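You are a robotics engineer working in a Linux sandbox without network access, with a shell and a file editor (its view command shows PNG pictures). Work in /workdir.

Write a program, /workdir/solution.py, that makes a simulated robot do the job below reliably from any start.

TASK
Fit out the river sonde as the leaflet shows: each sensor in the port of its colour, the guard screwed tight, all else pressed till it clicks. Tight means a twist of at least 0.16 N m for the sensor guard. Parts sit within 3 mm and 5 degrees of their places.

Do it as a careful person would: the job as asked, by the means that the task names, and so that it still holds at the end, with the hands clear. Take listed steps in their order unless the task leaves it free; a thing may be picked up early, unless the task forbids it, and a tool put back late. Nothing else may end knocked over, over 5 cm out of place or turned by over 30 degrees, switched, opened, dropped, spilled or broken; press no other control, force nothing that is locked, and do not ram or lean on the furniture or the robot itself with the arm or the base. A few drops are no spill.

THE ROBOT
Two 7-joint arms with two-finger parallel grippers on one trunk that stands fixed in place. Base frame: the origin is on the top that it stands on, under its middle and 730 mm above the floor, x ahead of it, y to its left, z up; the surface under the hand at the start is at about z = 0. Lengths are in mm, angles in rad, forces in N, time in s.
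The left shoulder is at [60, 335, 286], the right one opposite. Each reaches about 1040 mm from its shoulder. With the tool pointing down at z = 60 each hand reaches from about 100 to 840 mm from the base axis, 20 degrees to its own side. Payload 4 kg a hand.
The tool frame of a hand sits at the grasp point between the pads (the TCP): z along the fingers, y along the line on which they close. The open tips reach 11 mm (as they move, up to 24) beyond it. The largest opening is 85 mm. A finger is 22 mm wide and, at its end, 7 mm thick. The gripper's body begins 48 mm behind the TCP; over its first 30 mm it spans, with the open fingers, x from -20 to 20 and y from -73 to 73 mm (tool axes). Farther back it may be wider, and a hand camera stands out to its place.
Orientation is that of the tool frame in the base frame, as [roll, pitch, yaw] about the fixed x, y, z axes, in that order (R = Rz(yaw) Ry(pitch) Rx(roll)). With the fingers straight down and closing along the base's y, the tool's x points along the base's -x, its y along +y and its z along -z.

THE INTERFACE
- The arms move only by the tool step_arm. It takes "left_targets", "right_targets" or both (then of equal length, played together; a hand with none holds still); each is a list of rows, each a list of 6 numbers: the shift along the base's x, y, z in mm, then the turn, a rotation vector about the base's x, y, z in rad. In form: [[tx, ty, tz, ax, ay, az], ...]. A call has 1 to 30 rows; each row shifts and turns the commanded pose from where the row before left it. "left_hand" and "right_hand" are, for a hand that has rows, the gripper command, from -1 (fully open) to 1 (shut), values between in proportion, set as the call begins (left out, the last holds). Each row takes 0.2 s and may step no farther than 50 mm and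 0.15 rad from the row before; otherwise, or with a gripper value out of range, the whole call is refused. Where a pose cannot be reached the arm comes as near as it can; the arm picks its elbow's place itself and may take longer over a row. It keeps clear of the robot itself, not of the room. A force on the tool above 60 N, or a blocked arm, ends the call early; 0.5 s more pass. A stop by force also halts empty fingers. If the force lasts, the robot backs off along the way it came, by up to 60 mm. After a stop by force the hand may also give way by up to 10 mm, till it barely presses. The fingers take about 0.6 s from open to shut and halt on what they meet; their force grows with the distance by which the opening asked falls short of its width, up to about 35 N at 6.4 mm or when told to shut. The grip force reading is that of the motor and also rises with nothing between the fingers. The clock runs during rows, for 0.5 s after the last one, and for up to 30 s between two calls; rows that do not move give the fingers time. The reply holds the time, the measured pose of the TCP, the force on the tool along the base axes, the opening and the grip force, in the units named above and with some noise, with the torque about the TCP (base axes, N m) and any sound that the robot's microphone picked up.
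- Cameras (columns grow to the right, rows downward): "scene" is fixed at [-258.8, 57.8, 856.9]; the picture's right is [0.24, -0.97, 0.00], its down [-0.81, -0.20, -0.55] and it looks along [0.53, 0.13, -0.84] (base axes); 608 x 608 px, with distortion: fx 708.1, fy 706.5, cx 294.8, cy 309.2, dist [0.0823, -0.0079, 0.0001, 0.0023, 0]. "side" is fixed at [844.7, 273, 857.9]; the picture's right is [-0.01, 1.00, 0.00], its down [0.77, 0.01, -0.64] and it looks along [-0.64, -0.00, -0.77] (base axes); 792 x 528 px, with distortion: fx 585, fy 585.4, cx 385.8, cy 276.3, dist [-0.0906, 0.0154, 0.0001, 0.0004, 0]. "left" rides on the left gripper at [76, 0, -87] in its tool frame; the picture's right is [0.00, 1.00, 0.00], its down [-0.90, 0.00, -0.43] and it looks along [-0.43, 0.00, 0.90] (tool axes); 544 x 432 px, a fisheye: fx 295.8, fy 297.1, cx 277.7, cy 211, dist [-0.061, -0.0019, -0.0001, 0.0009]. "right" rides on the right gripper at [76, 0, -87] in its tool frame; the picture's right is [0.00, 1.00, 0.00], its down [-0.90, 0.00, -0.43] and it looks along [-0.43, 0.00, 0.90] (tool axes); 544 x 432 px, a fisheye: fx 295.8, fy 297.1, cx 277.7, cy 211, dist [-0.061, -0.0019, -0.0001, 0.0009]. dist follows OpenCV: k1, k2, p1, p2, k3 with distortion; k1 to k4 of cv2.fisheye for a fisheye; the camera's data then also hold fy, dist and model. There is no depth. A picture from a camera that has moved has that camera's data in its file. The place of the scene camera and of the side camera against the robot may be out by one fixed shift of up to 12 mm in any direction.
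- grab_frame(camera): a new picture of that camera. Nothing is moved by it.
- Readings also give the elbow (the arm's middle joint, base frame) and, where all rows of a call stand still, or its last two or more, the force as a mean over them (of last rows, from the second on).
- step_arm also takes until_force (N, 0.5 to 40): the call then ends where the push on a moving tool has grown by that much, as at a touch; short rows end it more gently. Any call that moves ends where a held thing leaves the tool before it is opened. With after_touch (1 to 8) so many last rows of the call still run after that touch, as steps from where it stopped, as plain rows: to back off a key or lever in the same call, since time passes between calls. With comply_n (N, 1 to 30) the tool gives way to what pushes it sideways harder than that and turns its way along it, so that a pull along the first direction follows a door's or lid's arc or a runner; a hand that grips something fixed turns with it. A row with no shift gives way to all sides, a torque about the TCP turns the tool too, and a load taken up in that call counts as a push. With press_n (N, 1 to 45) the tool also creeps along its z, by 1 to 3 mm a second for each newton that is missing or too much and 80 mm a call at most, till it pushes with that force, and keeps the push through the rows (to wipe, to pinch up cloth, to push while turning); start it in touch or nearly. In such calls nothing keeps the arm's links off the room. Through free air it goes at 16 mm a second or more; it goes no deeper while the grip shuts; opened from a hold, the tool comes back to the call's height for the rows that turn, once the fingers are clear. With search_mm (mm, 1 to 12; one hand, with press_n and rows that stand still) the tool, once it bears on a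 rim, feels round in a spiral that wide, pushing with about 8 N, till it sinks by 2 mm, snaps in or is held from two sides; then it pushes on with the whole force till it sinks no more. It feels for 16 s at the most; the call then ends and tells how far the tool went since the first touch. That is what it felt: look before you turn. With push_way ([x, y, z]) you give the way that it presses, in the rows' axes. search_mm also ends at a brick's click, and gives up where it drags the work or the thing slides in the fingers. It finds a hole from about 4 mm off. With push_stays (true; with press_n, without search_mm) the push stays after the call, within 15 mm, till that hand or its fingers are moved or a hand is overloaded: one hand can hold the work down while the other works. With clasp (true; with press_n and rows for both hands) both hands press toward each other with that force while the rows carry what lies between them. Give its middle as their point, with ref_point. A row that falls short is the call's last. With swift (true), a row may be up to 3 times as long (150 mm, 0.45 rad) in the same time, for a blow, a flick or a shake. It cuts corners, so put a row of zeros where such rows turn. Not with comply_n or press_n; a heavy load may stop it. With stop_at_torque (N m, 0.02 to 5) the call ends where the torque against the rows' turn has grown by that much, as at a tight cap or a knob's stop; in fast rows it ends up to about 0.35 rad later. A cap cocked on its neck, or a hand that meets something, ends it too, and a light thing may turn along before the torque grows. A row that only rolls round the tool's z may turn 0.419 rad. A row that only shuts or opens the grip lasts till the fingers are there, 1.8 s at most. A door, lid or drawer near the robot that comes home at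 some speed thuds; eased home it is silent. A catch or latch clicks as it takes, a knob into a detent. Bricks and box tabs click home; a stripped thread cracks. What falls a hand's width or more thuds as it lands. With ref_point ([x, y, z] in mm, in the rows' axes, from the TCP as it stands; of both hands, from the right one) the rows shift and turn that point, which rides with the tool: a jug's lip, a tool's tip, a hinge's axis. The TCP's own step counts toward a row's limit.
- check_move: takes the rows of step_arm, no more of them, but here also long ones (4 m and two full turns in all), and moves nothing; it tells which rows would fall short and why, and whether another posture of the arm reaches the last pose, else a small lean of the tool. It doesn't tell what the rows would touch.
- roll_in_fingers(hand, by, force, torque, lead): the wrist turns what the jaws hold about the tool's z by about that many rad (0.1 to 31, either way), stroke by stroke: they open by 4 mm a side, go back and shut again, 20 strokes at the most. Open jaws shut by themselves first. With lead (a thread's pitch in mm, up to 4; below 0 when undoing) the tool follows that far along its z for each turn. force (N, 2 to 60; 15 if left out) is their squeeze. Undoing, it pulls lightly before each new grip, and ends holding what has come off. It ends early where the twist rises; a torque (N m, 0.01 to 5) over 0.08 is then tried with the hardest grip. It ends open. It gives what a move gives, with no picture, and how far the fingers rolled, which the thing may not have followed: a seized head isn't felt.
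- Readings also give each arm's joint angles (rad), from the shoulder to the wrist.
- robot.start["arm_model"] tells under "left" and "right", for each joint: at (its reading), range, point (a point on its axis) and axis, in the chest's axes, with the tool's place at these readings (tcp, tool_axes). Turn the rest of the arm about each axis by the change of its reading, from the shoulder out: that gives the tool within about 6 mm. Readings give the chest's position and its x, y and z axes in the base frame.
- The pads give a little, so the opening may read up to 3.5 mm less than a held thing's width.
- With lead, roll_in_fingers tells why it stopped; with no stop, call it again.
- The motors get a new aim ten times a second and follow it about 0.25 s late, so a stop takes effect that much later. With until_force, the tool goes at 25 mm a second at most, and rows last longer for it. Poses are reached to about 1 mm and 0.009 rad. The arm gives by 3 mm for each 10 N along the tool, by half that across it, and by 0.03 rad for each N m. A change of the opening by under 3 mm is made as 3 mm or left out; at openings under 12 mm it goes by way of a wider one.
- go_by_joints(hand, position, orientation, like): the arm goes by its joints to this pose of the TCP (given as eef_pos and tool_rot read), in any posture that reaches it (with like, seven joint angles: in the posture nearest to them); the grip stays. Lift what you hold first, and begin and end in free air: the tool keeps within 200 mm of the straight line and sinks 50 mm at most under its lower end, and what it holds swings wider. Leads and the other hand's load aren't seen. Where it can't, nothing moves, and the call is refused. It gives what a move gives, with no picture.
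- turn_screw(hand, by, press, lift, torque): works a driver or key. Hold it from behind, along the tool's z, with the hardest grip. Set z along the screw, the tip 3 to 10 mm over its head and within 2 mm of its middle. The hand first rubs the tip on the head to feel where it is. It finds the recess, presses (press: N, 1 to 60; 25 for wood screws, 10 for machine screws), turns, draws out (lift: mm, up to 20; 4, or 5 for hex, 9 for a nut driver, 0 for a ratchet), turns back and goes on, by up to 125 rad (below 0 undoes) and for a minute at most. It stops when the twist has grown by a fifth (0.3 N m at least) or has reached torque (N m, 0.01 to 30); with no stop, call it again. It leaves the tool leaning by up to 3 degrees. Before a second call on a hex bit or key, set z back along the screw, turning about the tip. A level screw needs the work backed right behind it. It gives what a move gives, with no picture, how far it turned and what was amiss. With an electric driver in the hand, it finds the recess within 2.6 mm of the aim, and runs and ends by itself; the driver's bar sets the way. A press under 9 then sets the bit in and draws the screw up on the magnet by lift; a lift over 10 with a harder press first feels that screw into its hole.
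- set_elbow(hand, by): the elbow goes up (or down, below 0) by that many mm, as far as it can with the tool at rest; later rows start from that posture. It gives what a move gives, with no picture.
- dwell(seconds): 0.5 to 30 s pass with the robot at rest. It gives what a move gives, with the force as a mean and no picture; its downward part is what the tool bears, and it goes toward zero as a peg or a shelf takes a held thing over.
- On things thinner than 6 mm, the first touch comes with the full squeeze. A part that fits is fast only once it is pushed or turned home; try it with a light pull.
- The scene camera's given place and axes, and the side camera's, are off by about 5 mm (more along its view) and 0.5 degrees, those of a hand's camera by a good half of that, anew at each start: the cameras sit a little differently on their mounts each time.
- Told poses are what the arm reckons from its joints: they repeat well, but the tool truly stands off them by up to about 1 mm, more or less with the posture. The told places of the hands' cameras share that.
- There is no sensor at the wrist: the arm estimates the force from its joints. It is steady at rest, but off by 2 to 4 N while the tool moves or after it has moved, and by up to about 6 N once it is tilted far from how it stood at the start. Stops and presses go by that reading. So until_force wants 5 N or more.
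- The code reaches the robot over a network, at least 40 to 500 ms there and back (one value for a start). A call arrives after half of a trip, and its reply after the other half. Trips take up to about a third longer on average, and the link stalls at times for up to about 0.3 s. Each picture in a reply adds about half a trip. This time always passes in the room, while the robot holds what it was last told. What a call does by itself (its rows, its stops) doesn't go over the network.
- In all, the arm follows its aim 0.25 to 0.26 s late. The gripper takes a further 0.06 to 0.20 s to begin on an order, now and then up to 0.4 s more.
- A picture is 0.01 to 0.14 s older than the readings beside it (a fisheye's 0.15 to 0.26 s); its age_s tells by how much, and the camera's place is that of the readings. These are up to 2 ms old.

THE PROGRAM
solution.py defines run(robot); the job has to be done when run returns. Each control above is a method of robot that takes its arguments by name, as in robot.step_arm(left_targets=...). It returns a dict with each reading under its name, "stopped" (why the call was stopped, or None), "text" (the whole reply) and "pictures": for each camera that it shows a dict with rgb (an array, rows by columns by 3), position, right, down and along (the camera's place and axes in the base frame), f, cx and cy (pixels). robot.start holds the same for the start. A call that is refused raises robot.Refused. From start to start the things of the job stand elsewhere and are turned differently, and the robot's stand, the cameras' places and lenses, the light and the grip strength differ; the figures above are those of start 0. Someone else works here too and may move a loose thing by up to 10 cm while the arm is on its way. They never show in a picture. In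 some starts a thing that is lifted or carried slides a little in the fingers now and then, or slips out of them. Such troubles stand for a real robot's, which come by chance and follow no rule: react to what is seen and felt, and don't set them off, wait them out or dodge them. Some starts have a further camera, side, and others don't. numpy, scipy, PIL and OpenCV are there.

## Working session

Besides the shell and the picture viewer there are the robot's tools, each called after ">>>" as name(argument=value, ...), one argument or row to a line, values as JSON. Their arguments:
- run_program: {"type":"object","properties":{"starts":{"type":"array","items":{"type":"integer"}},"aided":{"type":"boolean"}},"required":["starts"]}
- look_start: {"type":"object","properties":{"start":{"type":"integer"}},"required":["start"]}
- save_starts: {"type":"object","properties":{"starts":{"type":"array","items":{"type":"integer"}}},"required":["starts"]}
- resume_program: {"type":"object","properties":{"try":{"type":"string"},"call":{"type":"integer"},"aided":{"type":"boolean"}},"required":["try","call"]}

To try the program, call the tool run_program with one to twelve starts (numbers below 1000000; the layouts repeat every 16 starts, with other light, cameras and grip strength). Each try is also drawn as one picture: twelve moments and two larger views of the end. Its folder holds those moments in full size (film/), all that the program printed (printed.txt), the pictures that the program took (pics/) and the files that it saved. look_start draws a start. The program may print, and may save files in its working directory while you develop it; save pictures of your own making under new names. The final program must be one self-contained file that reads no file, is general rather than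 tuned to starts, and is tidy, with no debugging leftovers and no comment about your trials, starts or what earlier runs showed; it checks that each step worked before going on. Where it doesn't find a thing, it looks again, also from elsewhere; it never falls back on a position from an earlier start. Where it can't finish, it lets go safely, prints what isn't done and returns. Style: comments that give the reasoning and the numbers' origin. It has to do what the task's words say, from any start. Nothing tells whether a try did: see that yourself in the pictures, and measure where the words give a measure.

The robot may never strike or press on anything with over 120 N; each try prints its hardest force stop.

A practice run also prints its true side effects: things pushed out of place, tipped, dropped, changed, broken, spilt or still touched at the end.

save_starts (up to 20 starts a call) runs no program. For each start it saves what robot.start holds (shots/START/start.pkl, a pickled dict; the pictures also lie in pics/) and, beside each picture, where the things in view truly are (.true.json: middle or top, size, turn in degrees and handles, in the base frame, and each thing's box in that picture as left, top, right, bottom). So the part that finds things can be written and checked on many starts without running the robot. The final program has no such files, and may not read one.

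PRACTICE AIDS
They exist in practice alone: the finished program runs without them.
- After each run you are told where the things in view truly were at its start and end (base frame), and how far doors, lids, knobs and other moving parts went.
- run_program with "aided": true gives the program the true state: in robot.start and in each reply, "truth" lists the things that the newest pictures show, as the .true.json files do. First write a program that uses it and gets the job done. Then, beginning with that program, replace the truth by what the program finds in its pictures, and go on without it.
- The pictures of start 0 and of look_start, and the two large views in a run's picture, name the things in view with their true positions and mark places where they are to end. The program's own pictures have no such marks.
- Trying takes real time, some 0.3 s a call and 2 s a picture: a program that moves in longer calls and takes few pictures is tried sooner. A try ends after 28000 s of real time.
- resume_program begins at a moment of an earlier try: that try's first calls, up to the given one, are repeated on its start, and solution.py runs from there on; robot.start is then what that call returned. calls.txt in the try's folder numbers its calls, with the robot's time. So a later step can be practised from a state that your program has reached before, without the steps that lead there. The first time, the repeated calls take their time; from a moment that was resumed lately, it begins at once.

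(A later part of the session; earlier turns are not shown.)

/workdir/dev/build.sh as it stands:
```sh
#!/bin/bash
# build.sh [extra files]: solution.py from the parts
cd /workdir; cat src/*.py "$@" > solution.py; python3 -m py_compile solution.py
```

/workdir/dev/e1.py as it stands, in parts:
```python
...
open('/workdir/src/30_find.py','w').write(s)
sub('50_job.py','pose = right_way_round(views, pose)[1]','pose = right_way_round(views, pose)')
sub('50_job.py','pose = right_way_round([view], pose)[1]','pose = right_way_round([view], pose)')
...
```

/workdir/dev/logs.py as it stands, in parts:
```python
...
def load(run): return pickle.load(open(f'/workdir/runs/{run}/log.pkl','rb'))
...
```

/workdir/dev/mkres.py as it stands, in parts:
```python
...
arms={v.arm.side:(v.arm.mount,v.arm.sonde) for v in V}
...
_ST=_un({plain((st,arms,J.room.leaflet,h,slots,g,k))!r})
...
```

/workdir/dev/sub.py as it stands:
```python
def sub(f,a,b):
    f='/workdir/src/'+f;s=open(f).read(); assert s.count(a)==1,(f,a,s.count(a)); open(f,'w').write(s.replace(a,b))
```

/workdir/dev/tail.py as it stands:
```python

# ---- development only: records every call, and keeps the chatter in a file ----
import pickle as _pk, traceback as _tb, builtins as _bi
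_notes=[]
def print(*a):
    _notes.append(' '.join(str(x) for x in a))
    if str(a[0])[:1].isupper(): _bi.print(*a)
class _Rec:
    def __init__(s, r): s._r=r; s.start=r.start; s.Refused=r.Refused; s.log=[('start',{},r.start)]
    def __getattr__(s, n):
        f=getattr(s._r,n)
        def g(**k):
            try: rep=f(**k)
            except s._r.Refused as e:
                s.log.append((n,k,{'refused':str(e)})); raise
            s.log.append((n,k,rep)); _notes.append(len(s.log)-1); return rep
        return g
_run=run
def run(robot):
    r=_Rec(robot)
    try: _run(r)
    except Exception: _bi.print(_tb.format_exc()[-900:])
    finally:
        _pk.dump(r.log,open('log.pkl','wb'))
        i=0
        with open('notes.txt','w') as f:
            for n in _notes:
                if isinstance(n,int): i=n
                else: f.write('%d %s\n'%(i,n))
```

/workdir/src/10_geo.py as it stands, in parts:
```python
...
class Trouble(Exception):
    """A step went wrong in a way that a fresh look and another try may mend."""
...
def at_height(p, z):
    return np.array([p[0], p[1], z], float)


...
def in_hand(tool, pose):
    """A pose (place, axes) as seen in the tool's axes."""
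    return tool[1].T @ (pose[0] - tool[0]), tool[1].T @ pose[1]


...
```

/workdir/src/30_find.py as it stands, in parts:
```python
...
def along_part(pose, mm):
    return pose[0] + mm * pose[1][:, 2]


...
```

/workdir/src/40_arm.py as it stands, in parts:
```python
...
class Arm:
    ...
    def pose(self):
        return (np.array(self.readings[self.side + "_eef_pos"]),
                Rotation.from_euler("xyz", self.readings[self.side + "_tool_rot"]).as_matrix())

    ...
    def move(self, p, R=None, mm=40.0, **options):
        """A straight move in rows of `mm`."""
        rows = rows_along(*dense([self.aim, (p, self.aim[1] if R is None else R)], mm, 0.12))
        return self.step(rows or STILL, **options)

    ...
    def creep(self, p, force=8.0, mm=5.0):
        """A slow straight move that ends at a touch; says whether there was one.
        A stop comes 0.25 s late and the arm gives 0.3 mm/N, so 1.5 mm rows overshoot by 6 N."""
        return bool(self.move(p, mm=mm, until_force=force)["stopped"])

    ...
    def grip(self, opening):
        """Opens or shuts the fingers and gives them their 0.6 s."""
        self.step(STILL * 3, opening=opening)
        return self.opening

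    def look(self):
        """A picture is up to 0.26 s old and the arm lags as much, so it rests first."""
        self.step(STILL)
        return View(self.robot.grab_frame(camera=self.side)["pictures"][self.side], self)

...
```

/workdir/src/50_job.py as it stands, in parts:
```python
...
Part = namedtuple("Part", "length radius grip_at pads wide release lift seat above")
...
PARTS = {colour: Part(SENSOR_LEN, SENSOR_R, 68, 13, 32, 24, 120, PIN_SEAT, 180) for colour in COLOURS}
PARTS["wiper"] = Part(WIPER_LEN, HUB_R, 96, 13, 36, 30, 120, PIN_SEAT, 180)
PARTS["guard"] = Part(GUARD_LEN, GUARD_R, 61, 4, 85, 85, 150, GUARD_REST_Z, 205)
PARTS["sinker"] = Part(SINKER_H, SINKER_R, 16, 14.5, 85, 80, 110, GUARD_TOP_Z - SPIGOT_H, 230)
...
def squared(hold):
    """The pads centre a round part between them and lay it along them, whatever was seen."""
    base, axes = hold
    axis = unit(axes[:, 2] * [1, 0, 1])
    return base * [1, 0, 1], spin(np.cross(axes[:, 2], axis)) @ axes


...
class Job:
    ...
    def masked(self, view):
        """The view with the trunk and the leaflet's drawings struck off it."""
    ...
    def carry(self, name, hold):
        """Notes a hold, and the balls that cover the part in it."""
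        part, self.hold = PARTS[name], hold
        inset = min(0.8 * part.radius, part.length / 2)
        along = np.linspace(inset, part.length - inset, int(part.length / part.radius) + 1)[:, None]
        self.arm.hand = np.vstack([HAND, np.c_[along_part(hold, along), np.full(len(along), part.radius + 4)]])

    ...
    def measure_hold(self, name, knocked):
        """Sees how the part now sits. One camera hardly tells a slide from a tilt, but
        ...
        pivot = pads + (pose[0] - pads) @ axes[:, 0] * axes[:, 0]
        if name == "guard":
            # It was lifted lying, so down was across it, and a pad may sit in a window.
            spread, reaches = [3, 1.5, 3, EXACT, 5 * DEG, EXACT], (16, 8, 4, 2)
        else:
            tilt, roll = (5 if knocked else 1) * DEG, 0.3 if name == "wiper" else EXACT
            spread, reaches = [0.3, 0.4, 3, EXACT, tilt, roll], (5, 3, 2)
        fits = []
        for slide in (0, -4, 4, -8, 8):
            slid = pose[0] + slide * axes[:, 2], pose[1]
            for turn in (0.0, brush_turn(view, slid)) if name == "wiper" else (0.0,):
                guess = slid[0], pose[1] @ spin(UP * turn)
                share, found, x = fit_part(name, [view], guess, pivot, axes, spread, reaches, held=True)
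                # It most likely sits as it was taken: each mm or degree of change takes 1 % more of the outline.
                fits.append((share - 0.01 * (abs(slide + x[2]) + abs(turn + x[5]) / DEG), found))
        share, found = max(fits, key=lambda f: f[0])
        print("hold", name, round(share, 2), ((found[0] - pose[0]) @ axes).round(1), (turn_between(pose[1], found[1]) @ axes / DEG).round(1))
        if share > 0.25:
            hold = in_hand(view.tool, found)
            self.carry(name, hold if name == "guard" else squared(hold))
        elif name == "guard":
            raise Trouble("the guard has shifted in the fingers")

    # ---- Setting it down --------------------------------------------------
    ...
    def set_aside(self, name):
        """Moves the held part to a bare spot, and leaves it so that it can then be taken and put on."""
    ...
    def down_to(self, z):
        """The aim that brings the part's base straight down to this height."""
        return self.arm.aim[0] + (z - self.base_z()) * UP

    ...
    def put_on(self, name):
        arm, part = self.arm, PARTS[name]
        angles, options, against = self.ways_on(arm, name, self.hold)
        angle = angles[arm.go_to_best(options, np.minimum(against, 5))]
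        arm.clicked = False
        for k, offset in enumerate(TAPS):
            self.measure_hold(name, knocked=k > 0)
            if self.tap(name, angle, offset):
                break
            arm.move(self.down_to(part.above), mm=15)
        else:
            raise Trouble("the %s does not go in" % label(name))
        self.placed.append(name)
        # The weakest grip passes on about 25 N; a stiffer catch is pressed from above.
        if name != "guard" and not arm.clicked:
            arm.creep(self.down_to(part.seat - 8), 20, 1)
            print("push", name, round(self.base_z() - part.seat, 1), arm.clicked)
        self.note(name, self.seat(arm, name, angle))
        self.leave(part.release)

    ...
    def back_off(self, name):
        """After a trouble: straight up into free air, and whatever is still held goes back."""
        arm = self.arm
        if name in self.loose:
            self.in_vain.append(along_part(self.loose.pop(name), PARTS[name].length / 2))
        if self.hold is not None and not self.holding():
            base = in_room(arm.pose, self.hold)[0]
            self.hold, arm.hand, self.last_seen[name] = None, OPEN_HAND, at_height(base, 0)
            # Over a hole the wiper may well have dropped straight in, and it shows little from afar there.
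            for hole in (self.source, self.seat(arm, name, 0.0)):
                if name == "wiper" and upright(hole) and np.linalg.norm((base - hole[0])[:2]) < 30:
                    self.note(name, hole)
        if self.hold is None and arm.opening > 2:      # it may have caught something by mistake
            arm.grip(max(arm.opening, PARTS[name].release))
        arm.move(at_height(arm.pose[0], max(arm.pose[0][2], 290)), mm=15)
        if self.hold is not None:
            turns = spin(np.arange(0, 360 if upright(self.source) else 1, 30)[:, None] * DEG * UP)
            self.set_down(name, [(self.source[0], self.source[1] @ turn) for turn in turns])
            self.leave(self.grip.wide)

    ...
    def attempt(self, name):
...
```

>>> resume_program(
  try="032_start69",
  call=184,
  aided=true,
)

```text
start 69: the program ran to its end; ended at 341 s after 19 calls; force stops 0; side effects: none; picture: runs/034_start69/film.png
truly, at the start (base frame, mm): pH sensor middle [196.0, 330.0, 47.0], turned -98.0 degrees; conductivity sensor middle [207.0, 409.0, 47.0], turned -98.0 degrees; optical sensor middle [190.0, 290.0, 47.0], turned -98.0 degrees; turbidity sensor middle [201.0, 370.0, 47.0], turned -98.0 degrees; sensor wiper middle [192.0, 250.0, 58.0], turned -98.0 degrees; sensor guard middle [184.0, -26.0, 29.0], turned -178.0 degrees; steel sinker middle [198.0, -129.0, 13.0], turned -156.0 degrees; sonde leaflet middle [438.0, 183.0, 133.0], turned -79.0 degrees; seal packet middle [540.0, 540.0, 20.0], turned -86.0 degrees; sensor holder middle [196.0, 330.0, 19.0], turned -98.0 degrees
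truly, at the end (base frame, mm): pH sensor middle [209.0, 91.0, 113.0], turned 28.0 degrees; conductivity sensor middle [209.0, 69.0, 113.0], turned -138.0 degrees; optical sensor middle [231.0, 69.0, 113.0], turned -167.0 degrees; turbidity sensor middle [231.0, 91.0, 113.0], turned 57.0 degrees; sensor wiper middle [227.0, 79.0, 124.0], turned -95.0 degrees; sensor guard middle [184.0, -26.0, 29.0], turned -178.0 degrees; steel sinker middle [198.0, -129.0, 13.0], turned -156.0 degrees; sonde leaflet middle [438.0, 183.0, 133.0], turned -79.0 degrees; sensor holder middle [195.0, 330.0, 19.0], turned -98.0 degrees
start [220.2, 81.6, 182.1] [3.141, -0.002, 0.195] [-0.22, -0.07, -0.07] None False [([228.0, 81.0, 125.0], -91.0, 1)]
185 [220.2, 81.5, 182.4] [3.141, -0.002, 0.195] [0.03, -0.38, 0.04] None False [([227.0, 79.0, 125.0], -95.0, 0)]
186 [219.4, 80.0, 243.6] [-3.14, -0.004, 0.195] [-0.06, -0.1, -0.12] None False [([227.0, 79.0, 125.0], -95.0, 0)]
188 [220.1, 81.0, 276.7] [3.141, 0.005, 1.049] [0.21, 0.02, -0.21] None False [([227.0, 79.0, 125.0], -95.0, 0)]
189 [219.7, 80.9, 206.3] [3.142, 0.007, 1.049] [0.1, -0.1, 0.07] None False [([227.0, 79.0, 125.0], -95.0, 0)]
190 [220.1, 79.3, 206.5] [3.142, 0.007, 1.049] [0.19, -0.13, -0.13] None False [([227.0, 79.0, 125.0], -95.0, 0)]
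191 [220.5, 80.3, 206.5] [3.141, -0.002, 1.049] [0.03, -0.18, -0.13] None False [([227.0, 79.0, 125.0], -95.0, 0)]
192 [220.6, 80.4, 206.6] [3.141, -0.004, 1.049] [0.02, -0.18, -0.13] None False [([227.0, 79.0, 125.0], -95.0, 0)]
193 [219.8, 81.1, 199.4] [-3.14, -0.005, 1.049] [-0.02, -0.04, -0.03] snap True [([227.0, 79.0, 124.0], -95.0, 0)]
194 [219.2, 79.6, 259.6] [-3.14, -0.009, 1.049] [-0.09, -0.08, -0.25] None False [([227.0, 79.0, 124.0], -95.0, 0)]
```

```bash
cd /workdir/dev && export OMP_NUM_THREADS=1 && cat ../runs/0[23]*/notes.txt | awk '$2=="push"{print $3,$5}' | sort | uniq -c; cat > t39.py <<'EOF'
from logs import *
import os
for run in sorted(os.listdir('/workdir/runs')):
    if run[:3] not in('024','025','032') or not os.path.exists(f'/workdir/runs/{run}/notes.txt'): continue
    N=[l.split() for l in open(f'/workdir/runs/{run}/notes.txt')]
    L=load(run);out=[]
    for l in N:
        if l[1] in('push','press') and l[2] in('wiper','sinker','green'):
            i=int(l[0]);n,k,r=L[i];s='left' if 'left_targets' in k else 'right'
            import re
            m=re.search(r'row (\d+)',r['stopped'] or '')
            z0=[x[2][s+'_eef_pos'][2] for x in L[:i] if s+'_eef_pos' in x[2]][-1]
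            out.append(f"{l[1][1]}{l[2][:3]} {l[4][0]} row {m.group(1) if m else '-'}/{len(k[s+'_targets'])} dz {r[s+'_eef_pos'][2]-z0:.1f} F {r[s+'_wrist_force'][2]:.0f}")
    g=max(max(x[2].get('left_grasp_force',0),x[2].get('right_grasp_force',0)) for x in L)
    print(run,g,' | '.join(out))
EOF
python3 t39.py
```

```text
      8 blue False
     37 blue True
      7 green False
     35 green True
     13 red False
     34 red True
     36 sinker False
     18 wiper False
     21 wiper True
      8 yellow False
     40 yellow True
024_start2 30.3 
024_start3 29.5 ugre T row 8/9 dz -1.2 F 2
024_start6 31.7 ugre T row 11/11 dz -1.3 F 0
024_start7 43.7 ugre F row -/10 dz -0.2 F 17 | rgre T row 28/30 dz -8.1 F 3 | uwip F row -/10 dz -0.2 F 18 | rwip T row 29/30 dz -8.4 F 1 | usin F row -/11 dz -0.4 F 14 | rsin T row 30/30 dz -8.7 F 1
024_start8 37.4 
024_start9 36.1 
025_start52 27.6 ugre T row 10/10 dz -1.3 F -1 | uwip F row -/9 dz -0.5 F 16 | rwip T row 29/30 dz -8.6 F 2 | usin F row 10/10 dz 0.0 F -1 | rsin T row 23/30 dz -7.7 F 1
025_start53 30.6 ugre T row 10/10 dz -1.5 F 0 | uwip F row -/9 dz -0.5 F 17 | rwip T row 27/30 dz -8.6 F 0 | usin F row 10/10 dz -0.1 F -2 | rsin T row 24/30 dz -8.3 F 1
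025_start54 32.4 ugre T row 10/10 dz -1.3 F 0 | uwip T row -/10 dz -1.3 F 20 | usin F row -/10 dz -0.3 F 12 | rsin T row 30/30 dz -8.5 F 2
025_start55 43.5 ugre T row 10/10 dz -1.1 F -4 | uwip F row -/7 dz -0.6 F 13 | rwip T row 24/30 dz -8.0 F 0 | usin F row 10/10 dz 0.0 F -2 | rsin T row 24/30 dz -8.0 F 1
025_start56 27.5 ugre F row -/10 dz -0.3 F 18 | rgre T row 30/30 dz -7.8 F 1 | uwip F row -/11 dz -0.5 F 16 | usin F row -/10 dz -0.3 F 13 | rsin T row 30/30 dz -7.6 F -1
025_start57 44.6 ugre T row 10/10 dz -1.4 F 1 | uwip T row 9/9 dz -0.8 F -0 | usin F row 10/10 dz -0.2 F -2 | rsin T row 26/30 dz -8.1 F 2
025_start58 45.4 ugre T row 9/10 dz -1.2 F -2 | uwip F row -/10 dz -0.2 F 19 | rwip T row 30/30 dz -8.3 F 0 | usin F row 10/10 dz -0.1 F -2 | rsin T row 23/30 dz -8.0 F 2
025_start59 40.6 ugre T row 10/10 dz -1.3 F 0 | uwip T row 10/10 dz -1.1 F 1 | usin F row -/11 dz -1.7 F 14 | rsin T row 25/30 dz -8.1 F 1
025_start60 45.3 ugre T row 9/9 dz -1.3 F -0 | uwip T row 10/10 dz -1.1 F 0 | usin F row 10/10 dz -0.1 F 2 | rsin T row 25/30 dz -7.5 F 3
025_start61 39.5 ugre T row -/11 dz -0.4 F 18 | uwip F row -/10 dz -0.6 F 15 | rwip T row 29/30 dz -8.0 F 1 | usin F row -/10 dz -0.2 F 13 | rsin T row 29/30 dz -8.1 F 2
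025_start62 33.3 ugre T row 10/10 dz -1.2 F -5 | uwip T row 10/10 dz -1.3 F -2 | usin F row 10/10 dz -0.1 F -3 | rsin T row 26/30 dz -8.5 F 1
025_start63 31.5 ugre T row 9/9 dz -1.5 F -2 | uwip F row -/8 dz -0.2 F 16 | rwip T row 26/30 dz -8.6 F 1
032_start64 41.4 ugre T row 10/11 dz -1.2 F 0 | uwip T row 10/10 dz -1.6 F 2 | usin F row -/10 dz -0.3 F 14 | rsin T row 30/30 dz -8.4 F 2
032_start65 36.6 ugre T row 10/10 dz -1.2 F 3 | uwip T row 10/10 dz -1.3 F 1 | usin F row 10/10 dz 0.0 F -1 | rsin T row 26/30 dz -8.5 F 2
032_start66 36.5 ugre T row 9/11 dz -1.3 F -3 | uwip T row 10/10 dz -1.1 F -1 | usin F row 9/10 dz 0.0 F -2 | rsin T row 23/30 dz -8.0 F 2
032_start67 36.2 ugre F row -/11 dz -0.3 F 17 | uwip F row -/10 dz -0.4 F 13 | rwip T row 28/30 dz -8.3 F 0 | usin F row -/10 dz -0.2 F 14 | rsin T row 30/30 dz -8.6 F 2
032_start68 33.5 ugre T row 11/11 dz -1.4 F -1 | uwip F row -/9 dz 0.0 F 15 | rwip T row 28/30 dz -7.7 F 0 | usin F row 10/10 dz -0.1 F -1 | rsin T row 26/30 dz -8.4 F 4
032_start69 36.7 ugre T row 10/10 dz -1.5 F -1 | uwip F row -/10 dz -0.6 F 16 | rwip T row 27/30 dz -7.9 F 2 | usin F row 11/11 dz 0.0 F -2 | rsin T row 24/30 dz -8.4 F 4
032_start70 40.4 ugre T row 10/11 dz -1.2 F 1 | uwip T row 9/9 dz -1.5 F 2 | usin F row -/10 dz -0.3 F 13 | rsin T row 29/30 dz -8.2 F 1
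032_start71 42.8 ugre T row 11/11 dz -1.2 F -0 | uwip T row 10/11 dz -1.3 F 0 | usin F row 10/10 dz 0.0 F -1 | rsin T row 25/30 dz -8.3 F 3
032_start72 38.6 ugre F row -/10 dz -0.4 F 16 | rgre T row 29/30 dz -6.8 F 1 | uwip F row -/9 dz -0.3 F 16 | rwip T row 29/30 dz -7.2 F 1 | usin F row -/11 dz -0.4 F 16 | rsin T row 30/30 dz -8.0 F 1
032_start73 33.6 ugre T row 10/10 dz -1.2 F 3 | uwip T row 9/9 dz -1.4 F 1 | usin F row 11/11 dz -0.1 F 1 | rsin T row 26/30 dz -7.6 F 3
032_start74 34.5 ugre T row 10/10 dz -1.2 F -2 | uwip F row -/10 dz -0.1 F 17 | rwip T row 30/30 dz -7.3 F 0 | usin F row 11/11 dz -0.1 F -1 | rsin T row 23/30 dz -8.0 F 3
032_start75 43.5 ugre T row 10/10 dz -1.2 F 2 | uwip T row 10/10 dz -1.2 F -1 | usin F row 10/10 dz -0.1 F -0 | rsin T row 26/30 dz -8.3 F 2
```

```bash
cd /workdir/dev && export OMP_NUM_THREADS=1 && python3 - <<'EOF'
from sub import sub
f='50_job.py'
sub(f,'''PARTS["guard"] = Part(GUARD_LEN, GUARD_R, 61, 4, 85, 85, 150, GUARD_REST_Z, 205)''',
'''# The guard may slide down by half its length and still be held; it then just clears the wiper.
PARTS["guard"] = Part(GUARD_LEN, GUARD_R, 61, 4, 85, 85, 150, GUARD_REST_Z, 242)''')
sub(f,'for slide in (0, -4, 4, -8, 8):','for slide in (0, -4, 4, -8, 8, -12, -16):')
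sub(f,'''        if share > 0.25:
            hold = in_hand(view.tool, found)
            self.carry(name, hold if name == "guard" else squared(hold))
        elif name == "guard":
            raise Trouble("the guard has shifted in the fingers")
''','''        # The guard's flanks are half of its outline, and fit however far it has slid.
        if share > (0.62 if name == "guard" else 0.25):
            hold = in_hand(view.tool, found)
            self.carry(name, hold if name == "guard" else squared(hold))
        elif name == "guard":
            # Its foot is then out of view, 20 to 60 mm lower than it was.
            self.carry(name, (along_part(self.grip.hold, -45), self.grip.hold[1]))
            raise Trouble("the guard has slid too far in the fingers")
''')
sub(f,'''        # The weakest grip passes on about 25 N; a stiffer catch is pressed from above.
        if name != "guard" and not arm.clicked:
            arm.creep(self.down_to(part.seat - 8), 20, 1)
''','''        # It should click while held, as the wiper may roll on a pad that lets it go before. The arm gives up
        # to 0.6 mm/N here. The weakest grip passes on about 25 N; a stiffer catch is pressed from above.
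        if name != "guard" and not arm.clicked:
            arm.creep(self.down_to(part.seat - 14), 22, 1)
''')
sub(f,'''"""After a trouble: straight up into free air, and whatever is still held goes back."""''',
'''"""After a trouble: straight up into free air, and whatever is still held goes back or aside."""''')
sub(f,'''        arm.move(at_height(arm.pose[0], max(arm.pose[0][2], 290)), mm=15)
        if self.hold is not None:
''','''        arm.move(at_height(arm.pose[0], max(arm.pose[0][2], 315)), mm=15)
        if self.hold is not None and name == "guard":
            self.set_aside(name)
        elif self.hold is not None:
''')
EOF
./build.sh dev/tail.py; cat kin.py | head -60; time python3 kin.py 0:16 2>&1 | tail -30
```

```text
"""The whole job on a kinematic stand-in, perception stubbed: do the routes exist?"""
import sys,pickle,time,types,numpy as np
sys.path[:0]=['/workdir','/workdir/dev']
import solution as S
from fake import Fake
np.set_printoptions(precision=2,suppress=True,linewidth=170)
LAY=pickle.load(open('/workdir/dev/layouts.pkl','rb'))
for n in (0,8,10):
    b,R=LAY[n]['guard'];LAY[n]['guard']=(b+122*R[:,2],R@np.diag([1.,-1,-1]))
def foot(L):
    "capsules (a,b,r) of the things"
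    m=L['sonde'][0];f,i=L['leaflet'];y=np.cross(S.UP,i);g,R=L['guard']
    return dict(sonde=[(m-20*S.level(L['sonde'][1]+np.pi/2),m+20*S.level(L['sonde'][1]+np.pi/2),60)],leaflet=[(f+d*i-190*y,f+d*i+190*y,25) for d in(22,60,100,140)],
      holder=[(S.slot(L['holder'],0),S.slot(L['holder'],4),26)],guard=[(g+20*R[:,2],g+102*R[:,2],33)],sinker=[(L['sinker'][0],L['sinker'][0],29)],
      trunk=[(np.array([0,0,0.]),np.array([0,0,0.]),65)],cols=[(np.array([60,s,0.]),np.array([60,s,0.]),75) for s in(335,-335)])
def free(L,name,gap=12):
    F=foot(L);P=np.vstack([np.linspace(a,b,20) for a,b,r in F[name]])[:,:2];r0=F[name][0][2]
    m,an=L['sonde'];d=(P-m[:2])@S.level(an)[:2]
    return d.min()>-210 and all((S.to_segment(P,a[:2],b[:2])-r-r0).min()>gap for k in F if k!=name for a,b,r in F[k])
def layout(n):
    L=dict(LAY[n%16])
    if n<16: return L
    g=np.random.default_rng(n)
    for name in g.permutation(['holder','guard','sinker'])[:1 if n<1000 else 3]:
        for _ in range(200):
            M=dict(L);d=g.uniform(30,100)*S.level(g.uniform(0,6.3))
            if name=='holder': M[name]=(L[name][0]+d,L[name][1]+g.uniform(-.3,.3))
            elif name=='sinker': M[name]=(L[name][0]+d,L[name][1])
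            else:
                b,R=L[name];R2=S.spin(S.UP*g.uniform(-3.1,3.1)*(n>=1000))@R;M[name]=(b+61*R[:,2]+d-61*R2[:,2],R2)
            if free(M,name): L=M;break
    return L
import warnings;warnings.simplefilter('ignore')
class V:
    def hide_ball(s,*a): pass
    def __init__(s,p,arm): s.arm=arm;s.tool=arm.pose;s.place=S.in_room(s.tool,arm.camera)[0]
import os
FALL=os.environ.get('FALL','')
_Area=S.Area
class Ar(_Area):
    def layer(s,f,z): return np.ones(s.points.shape[:2],np.float32)
def fallen(job,name,g):
    m=job.sonde[0];P=S.PARTS[name]
    while True:
        c=m+g.normal(0,110,3)+[-20,0,0];an=g.uniform(0,6.3)
        if name=='sinker': pose=S.at_rest(name,c,-S.UP)
        else: pose=S.at_rest(name,c,S.level(an))
        if name!='sinker' and g.random()<float(os.environ.get('WALL',.35)):
            b=job.room.things[g.choice(['holder','plate'])];k=int(g.integers(2)) if b.top<20 else 1;sg=g.choice([-1,1])
            off=np.zeros(3);off[k]=sg*(b.half[k]+P.radius+g.uniform(0,6));off[1-k]=g.uniform(-1,1)*b.half[1-k]
            pose=S.at_rest(name,b.middle+S.spin(S.UP*b.angle)@off,S.level(b.angle+(k==0)*np.pi/2+g.choice([0,np.pi])))
        pts=np.linspace(pose[0],S.along_part(pose,P.length),20)
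        if name in('guard',): pts=pts[4:-4]
        cols=min(np.linalg.norm(pts[:,:2]-[60,s],axis=1).min() for s in(335,-335))
        if job.room.distance(pts,(name,'bench')).min()>=P.radius-.01 and cols>60+P.radius and pts[:,0].min()>20: return pose
def play(n,verbose=False):
    L=layout(n%16 if FALL else n);F=Fake(S,n%16);msgs=[];g=np.random.default_rng(n)
    S.print=lambda *a:(print(*a) if verbose else 0,msgs.append(' '.join(map(str,a))) if str(a[0])[0].isupper() else None)
    S.View=V;S.Area=Ar;S.Job.masked=lambda s,v:v
    S.search_sonde=lambda a:(1,L['sonde']);S.search_leaflet=lambda a,b:(1,L['leaflet']);S.search_holder=lambda a,b:(1,L['holder'])
0 ok  ye:r re:l bl:l gr:l wi:r gu:l si:r t=413 jumps=2 cpu=19 
1 ok  ye:r re:r bl:r gr:r wi:r gu:l si:l t=356 jumps=2 cpu=18 
2 ok  ye:r re:r bl:r gr:r wi:r gu:l si:l t=370 jumps=2 cpu=17 
3 ok  ye:r re:r bl:l gr:l wi:l gu:l si:l t=373 jumps=2 cpu=18 
4 ok  ye:r re:r bl:r gr:r wi:r gu:l si:l t=362 jumps=2 cpu=17 
5 ok  ye:r re:r bl:r gr:r wi:r gu:r si:l t=391 jumps=3 cpu=17 
6 ok  ye:r re:l bl:l gr:l wi:l gu:l si:r t=395 jumps=3 cpu=19 
7 ok  ye:l re:l bl:l gr:l wi:l gu:l si:l t=369 jumps=2 cpu=18 
8 ok  ye:r re:r bl:r gr:r wi:r gu:l si:r t=378 jumps=3 cpu=18 
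9 ok  ye:r re:r bl:r gr:r wi:r gu:r si:l t=365 jumps=3 cpu=18 
10 ok  ye:r re:r bl:r gr:l wi:r gu:r si:l t=411 jumps=2 cpu=18 
11 ok  ye:r re:r bl:r gr:r wi:r gu:l si:l t=360 jumps=2 cpu=16 
12 ok  ye:r re:r bl:r gr:r wi:r gu:l si:l t=387 jumps=4 cpu=15 
13 ok  ye:r re:r bl:r gr:r wi:r gu:r si:r t=346 jumps=2 cpu=17 
14 ok  ye:r re:r bl:r gr:r wi:r gu:l si:l t=390 jumps=2 cpu=17 
15 ok  ye:r re:r bl:r gr:r wi:r gu:r si:l t=353 jumps=2 cpu=17 
real	2m20.897s
user	4m30.216s
sys	0m1.417s
```

>>> run_program(
  starts=[70,69],
)

```text
start 70: the program ran to its end; ended at 585 s after 256 calls; force stops 0; side effects: none; picture: runs/035_start70/film.png
truly, at the start (base frame, mm): pH sensor middle [489.0, 184.0, 47.0], turned -157.0 degrees; conductivity sensor middle [563.0, 215.0, 47.0], turned -157.0 degrees; optical sensor middle [452.0, 168.0, 47.0], turned -157.0 degrees; turbidity sensor middle [526.0, 199.0, 47.0], turned -157.0 degrees; sensor wiper middle [419.0, 145.0, 58.0], turned -157.0 degrees; sensor guard middle [262.0, -18.0, 29.0], turned -148.0 degrees; steel sinker middle [130.0, 156.0, 13.0], turned -123.0 degrees; sonde leaflet middle [436.0, -134.0, 133.0], turned -138.0 degrees; sensor holder middle [489.0, 184.0, 19.0], turned -157.0 degrees
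truly, at the end (base frame, mm): pH sensor middle [283.0, 129.0, 113.0], turned 107.0 degrees; conductivity sensor middle [267.0, 113.0, 113.0], turned -151.0 degrees; optical sensor middle [283.0, 98.0, 113.0], turned 134.0 degrees; turbidity sensor middle [298.0, 113.0, 113.0], turned -144.0 degrees; sensor wiper middle [288.0, 108.0, 124.0], turned -136.0 degrees; sensor guard middle [283.0, 113.0, 129.0], turned 59.0 degrees; steel sinker middle [283.0, 113.0, 195.0], turned 177.0 degrees; sonde leaflet middle [436.0, -134.0, 133.0], turned -138.0 degrees; sensor holder middle [489.0, 183.0, 19.0], turned -157.0 degrees
The sonde is fitted out.

start 69: the program ran to its end; ended at 570 s after 285 calls; force stops 0; side effects: none; picture: runs/035_start69/film.png
truly, at the start (base frame, mm): pH sensor middle [196.0, 330.0, 47.0], turned -98.0 degrees; conductivity sensor middle [207.0, 409.0, 47.0], turned -98.0 degrees; optical sensor middle [190.0, 290.0, 47.0], turned -98.0 degrees; turbidity sensor middle [201.0, 370.0, 47.0], turned -98.0 degrees; sensor wiper middle [192.0, 250.0, 58.0], turned -98.0 degrees; sensor guard middle [184.0, -26.0, 29.0], turned -178.0 degrees; steel sinker middle [198.0, -129.0, 13.0], turned -156.0 degrees; sonde leaflet middle [438.0, 183.0, 133.0], turned -79.0 degrees; seal packet middle [540.0, 540.0, 20.0], turned -86.0 degrees; sensor holder middle [196.0, 330.0, 19.0], turned -98.0 degrees
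truly, at the end (base frame, mm): pH sensor middle [209.0, 91.0, 113.0], turned 27.0 degrees; conductivity sensor middle [209.0, 69.0, 113.0], turned -139.0 degrees; optical sensor middle [231.0, 69.0, 113.0], turned -167.0 degrees; turbidity sensor middle [231.0, 91.0, 113.0], turned 57.0 degrees; sensor wiper middle [227.0, 80.0, 124.0], turned -90.0 degrees; sensor guard middle [220.0, 80.0, 129.0], turned -61.0 degrees; steel sinker middle [220.0, 80.0, 195.0], turned -141.0 degrees; sonde leaflet middle [438.0, 183.0, 133.0], turned -79.0 degrees; sensor holder middle [196.0, 330.0, 19.0], turned -98.0 degrees
The sonde is fitted out.
```

```bash
cd /workdir; grep -v "sight\|close" runs/035_start70/notes.txt | tail -32; grep "push\|press\|Trou" runs/035_start69/notes.txt
```

```text
46 stock holder 0.82 [487. 183.   0.]
46 stock guard 0.63 [208. -51.  29.]
46 stock sinker 0.94 [129. 155.  -0.]
61 hold yellow 0.68 [0.4 0.3 0. ] [-0.  -0.2 -0. ]
67 touch yellow 1.6 [0. 0.] False
68 push yellow 0.3 True
92 hold red 0.75 [-0.2 -0.3 -1.1] [ 0.   0.1 -0. ]
99 touch red 0.5 [0. 0.] False
100 push red -0.6 True
117 hold blue 0.66 [-0.1 -0.3 -0.4] [ 0.  0. -0.]
120 touch blue 1.8 [0. 0.] False
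121 push blue 0.5 True
143 hold green 0.8 [0.1 0.  0. ] [ 0.  -0.1  0. ]
148 touch green 1.2 [0. 0.] False
149 push green 0.1 True
170 hold wiper 0.63 [ 0. -0.  0.] [-0.  -0.1  1.3]
176 touch wiper 1.5 [0. 0.] False
177 push wiper 0.0 True
199 hold guard 1.0 [ 0.3  0.4 -0.3] [ 0.   0.1 -0. ]
207 touch guard 0.6 [0. 0.] False
213 roll None
214 roll the twist at the wrist rose to the torque asked for
216 tight stopped in row 7 (left hand): the torque grew by the amount asked; the commanded pose is now the measured one [-0.01, 0.23, -0.08]
220 guard 0.6 [283.  112.8  68.3]
243 hold sinker 0.85 [-0.   0.1  0.4] [-0.  -0.1 -0. ]
247 touch sinker 1.8 [0. 0.] False
248 push sinker 1.8 False
254 press sinker 0.1 True
256 The sonde is fitted out.
74 push yellow -0.0 True
103 push red 0.7 True
134 push blue 0.5 True
167 push green 1.2 True
198 push wiper 0.3 True
274 push sinker 3.1 False
283 press sinker -0.2 True
```

```bash
cd /workdir/dev && export OMP_NUM_THREADS=1 && cp ../solution.py versions/035.py && python3 - <<'EOF'
import pickle,numpy as np
import sys;sys.path.insert(0,'/workdir')
from off import *
V,h=pickle.load(open('/tmp/g70.pkl','rb'))
open('/tmp/body.py','w').write(f'''
def body(job,name):
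    job.arm=job.arms[1];job.arms[0].parked=True
    hold=(np.array({h[0].tolist()}),np.array({h[1].tolist()}))
    job.grip=Grip(0,hold,58.,85);job.source=_ST[5];job.carry(name,hold)
    job.views=[job.masked(job.arms[0].look())]
    try: job.measure_hold(name,False)
    except Trouble as t:
        print("Trouble:",t);job.back_off(name)
    job.attempt(name)
    print("Done",job.done)
''')
EOF
python3 mkres.py 032_start70 guard /tmp/body.py; tail -5 ../solution.py
```

```text
        job.astray.add(n);del job.loose[n],job.room.things[n]
        if n==name: break
        job.placed.append(n);job.done.append(n);job.note(n,job.seat(job.arm,n,0.))
    try: body(job,name)
    except Trouble as t: print("Stopped",t)
```

>>> resume_program(
  try="032_start70",
  call=205,
)

```text
start 70: the program ran to its end; ended at 592 s after 55 calls; force stops 0; side effects: none; picture: runs/036_start70/film.png
truly, at the start (base frame, mm): pH sensor middle [489.0, 184.0, 47.0], turned -157.0 degrees; conductivity sensor middle [563.0, 215.0, 47.0], turned -157.0 degrees; optical sensor middle [452.0, 168.0, 47.0], turned -157.0 degrees; turbidity sensor middle [526.0, 199.0, 47.0], turned -157.0 degrees; sensor wiper middle [419.0, 145.0, 58.0], turned -157.0 degrees; sensor guard middle [262.0, -18.0, 29.0], turned -148.0 degrees; steel sinker middle [130.0, 156.0, 13.0], turned -123.0 degrees; sonde leaflet middle [436.0, -134.0, 133.0], turned -138.0 degrees; sensor holder middle [489.0, 184.0, 19.0], turned -157.0 degrees
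truly, at the end (base frame, mm): pH sensor middle [283.0, 129.0, 113.0], turned 104.0 degrees; conductivity sensor middle [267.0, 113.0, 113.0], turned -148.0 degrees; optical sensor middle [283.0, 98.0, 113.0], turned 134.0 degrees; turbidity sensor middle [298.0, 113.0, 113.0], turned -136.0 degrees; sensor wiper middle [288.0, 108.0, 124.0], turned -135.0 degrees; sensor guard middle [283.0, 113.0, 129.0], turned 42.0 degrees; steel sinker middle [130.0, 156.0, 13.0], turned -123.0 degrees; sensor holder middle [489.0, 183.0, 19.0], turned -157.0 degrees; sonde leaflet middle [436.0, -134.0, 133.0], turned -138.0 degrees
Trouble: the guard has slid too far in the fingers
Done ['yellow', 'red', 'blue', 'green', 'wiper', 'guard']
```

```bash
cd /workdir; cat runs/036_start70/notes.txt
```

```text
5 hold guard 0.51 [ 3.2 -1.2  0.5] [-0.  -0.3 -0. ]
5 Trouble: the guard has slid too far in the fingers
6 spots [[223.0, -43.0], [175.0, -43.0], [511.0, 341.0], [271.0, -43.0]] [0.53 0.35 0.32 0.35 0.   0.  ] [1.8 2.8 3.3 3.5 4.  4.1]
19 sight guard 1 0.98 [298.7 -40.4  29. ]
22 close guard left 0.9 True 0.0 58.0
33 hold guard 1.0 [ 0.7  0.  -0.3] [ 0.  -0.1  0. ]
39 touch guard 0.5 [0. 0.] False
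48 roll None
49 roll the twist at the wrist rose to the torque asked for
51 tight stopped in row 7 (left hand): the torque grew by the amount asked; the commanded pose is now the measured one [0.14, 0.18, -0.26]
55 guard 0.58 [283.  112.9  68.5]
55 Done ['yellow', 'red', 'blue', 'green', 'wiper', 'guard']
```

```bash
cd /workdir/dev && ./build.sh dev/tail.py && cmp ../solution.py versions/035.py && echo same; df -h /workdir | tail -1; du -sh ../runs
```

```text
same
/dev/vda        252G   11G   71G  14% /
7.1G	../runs
```

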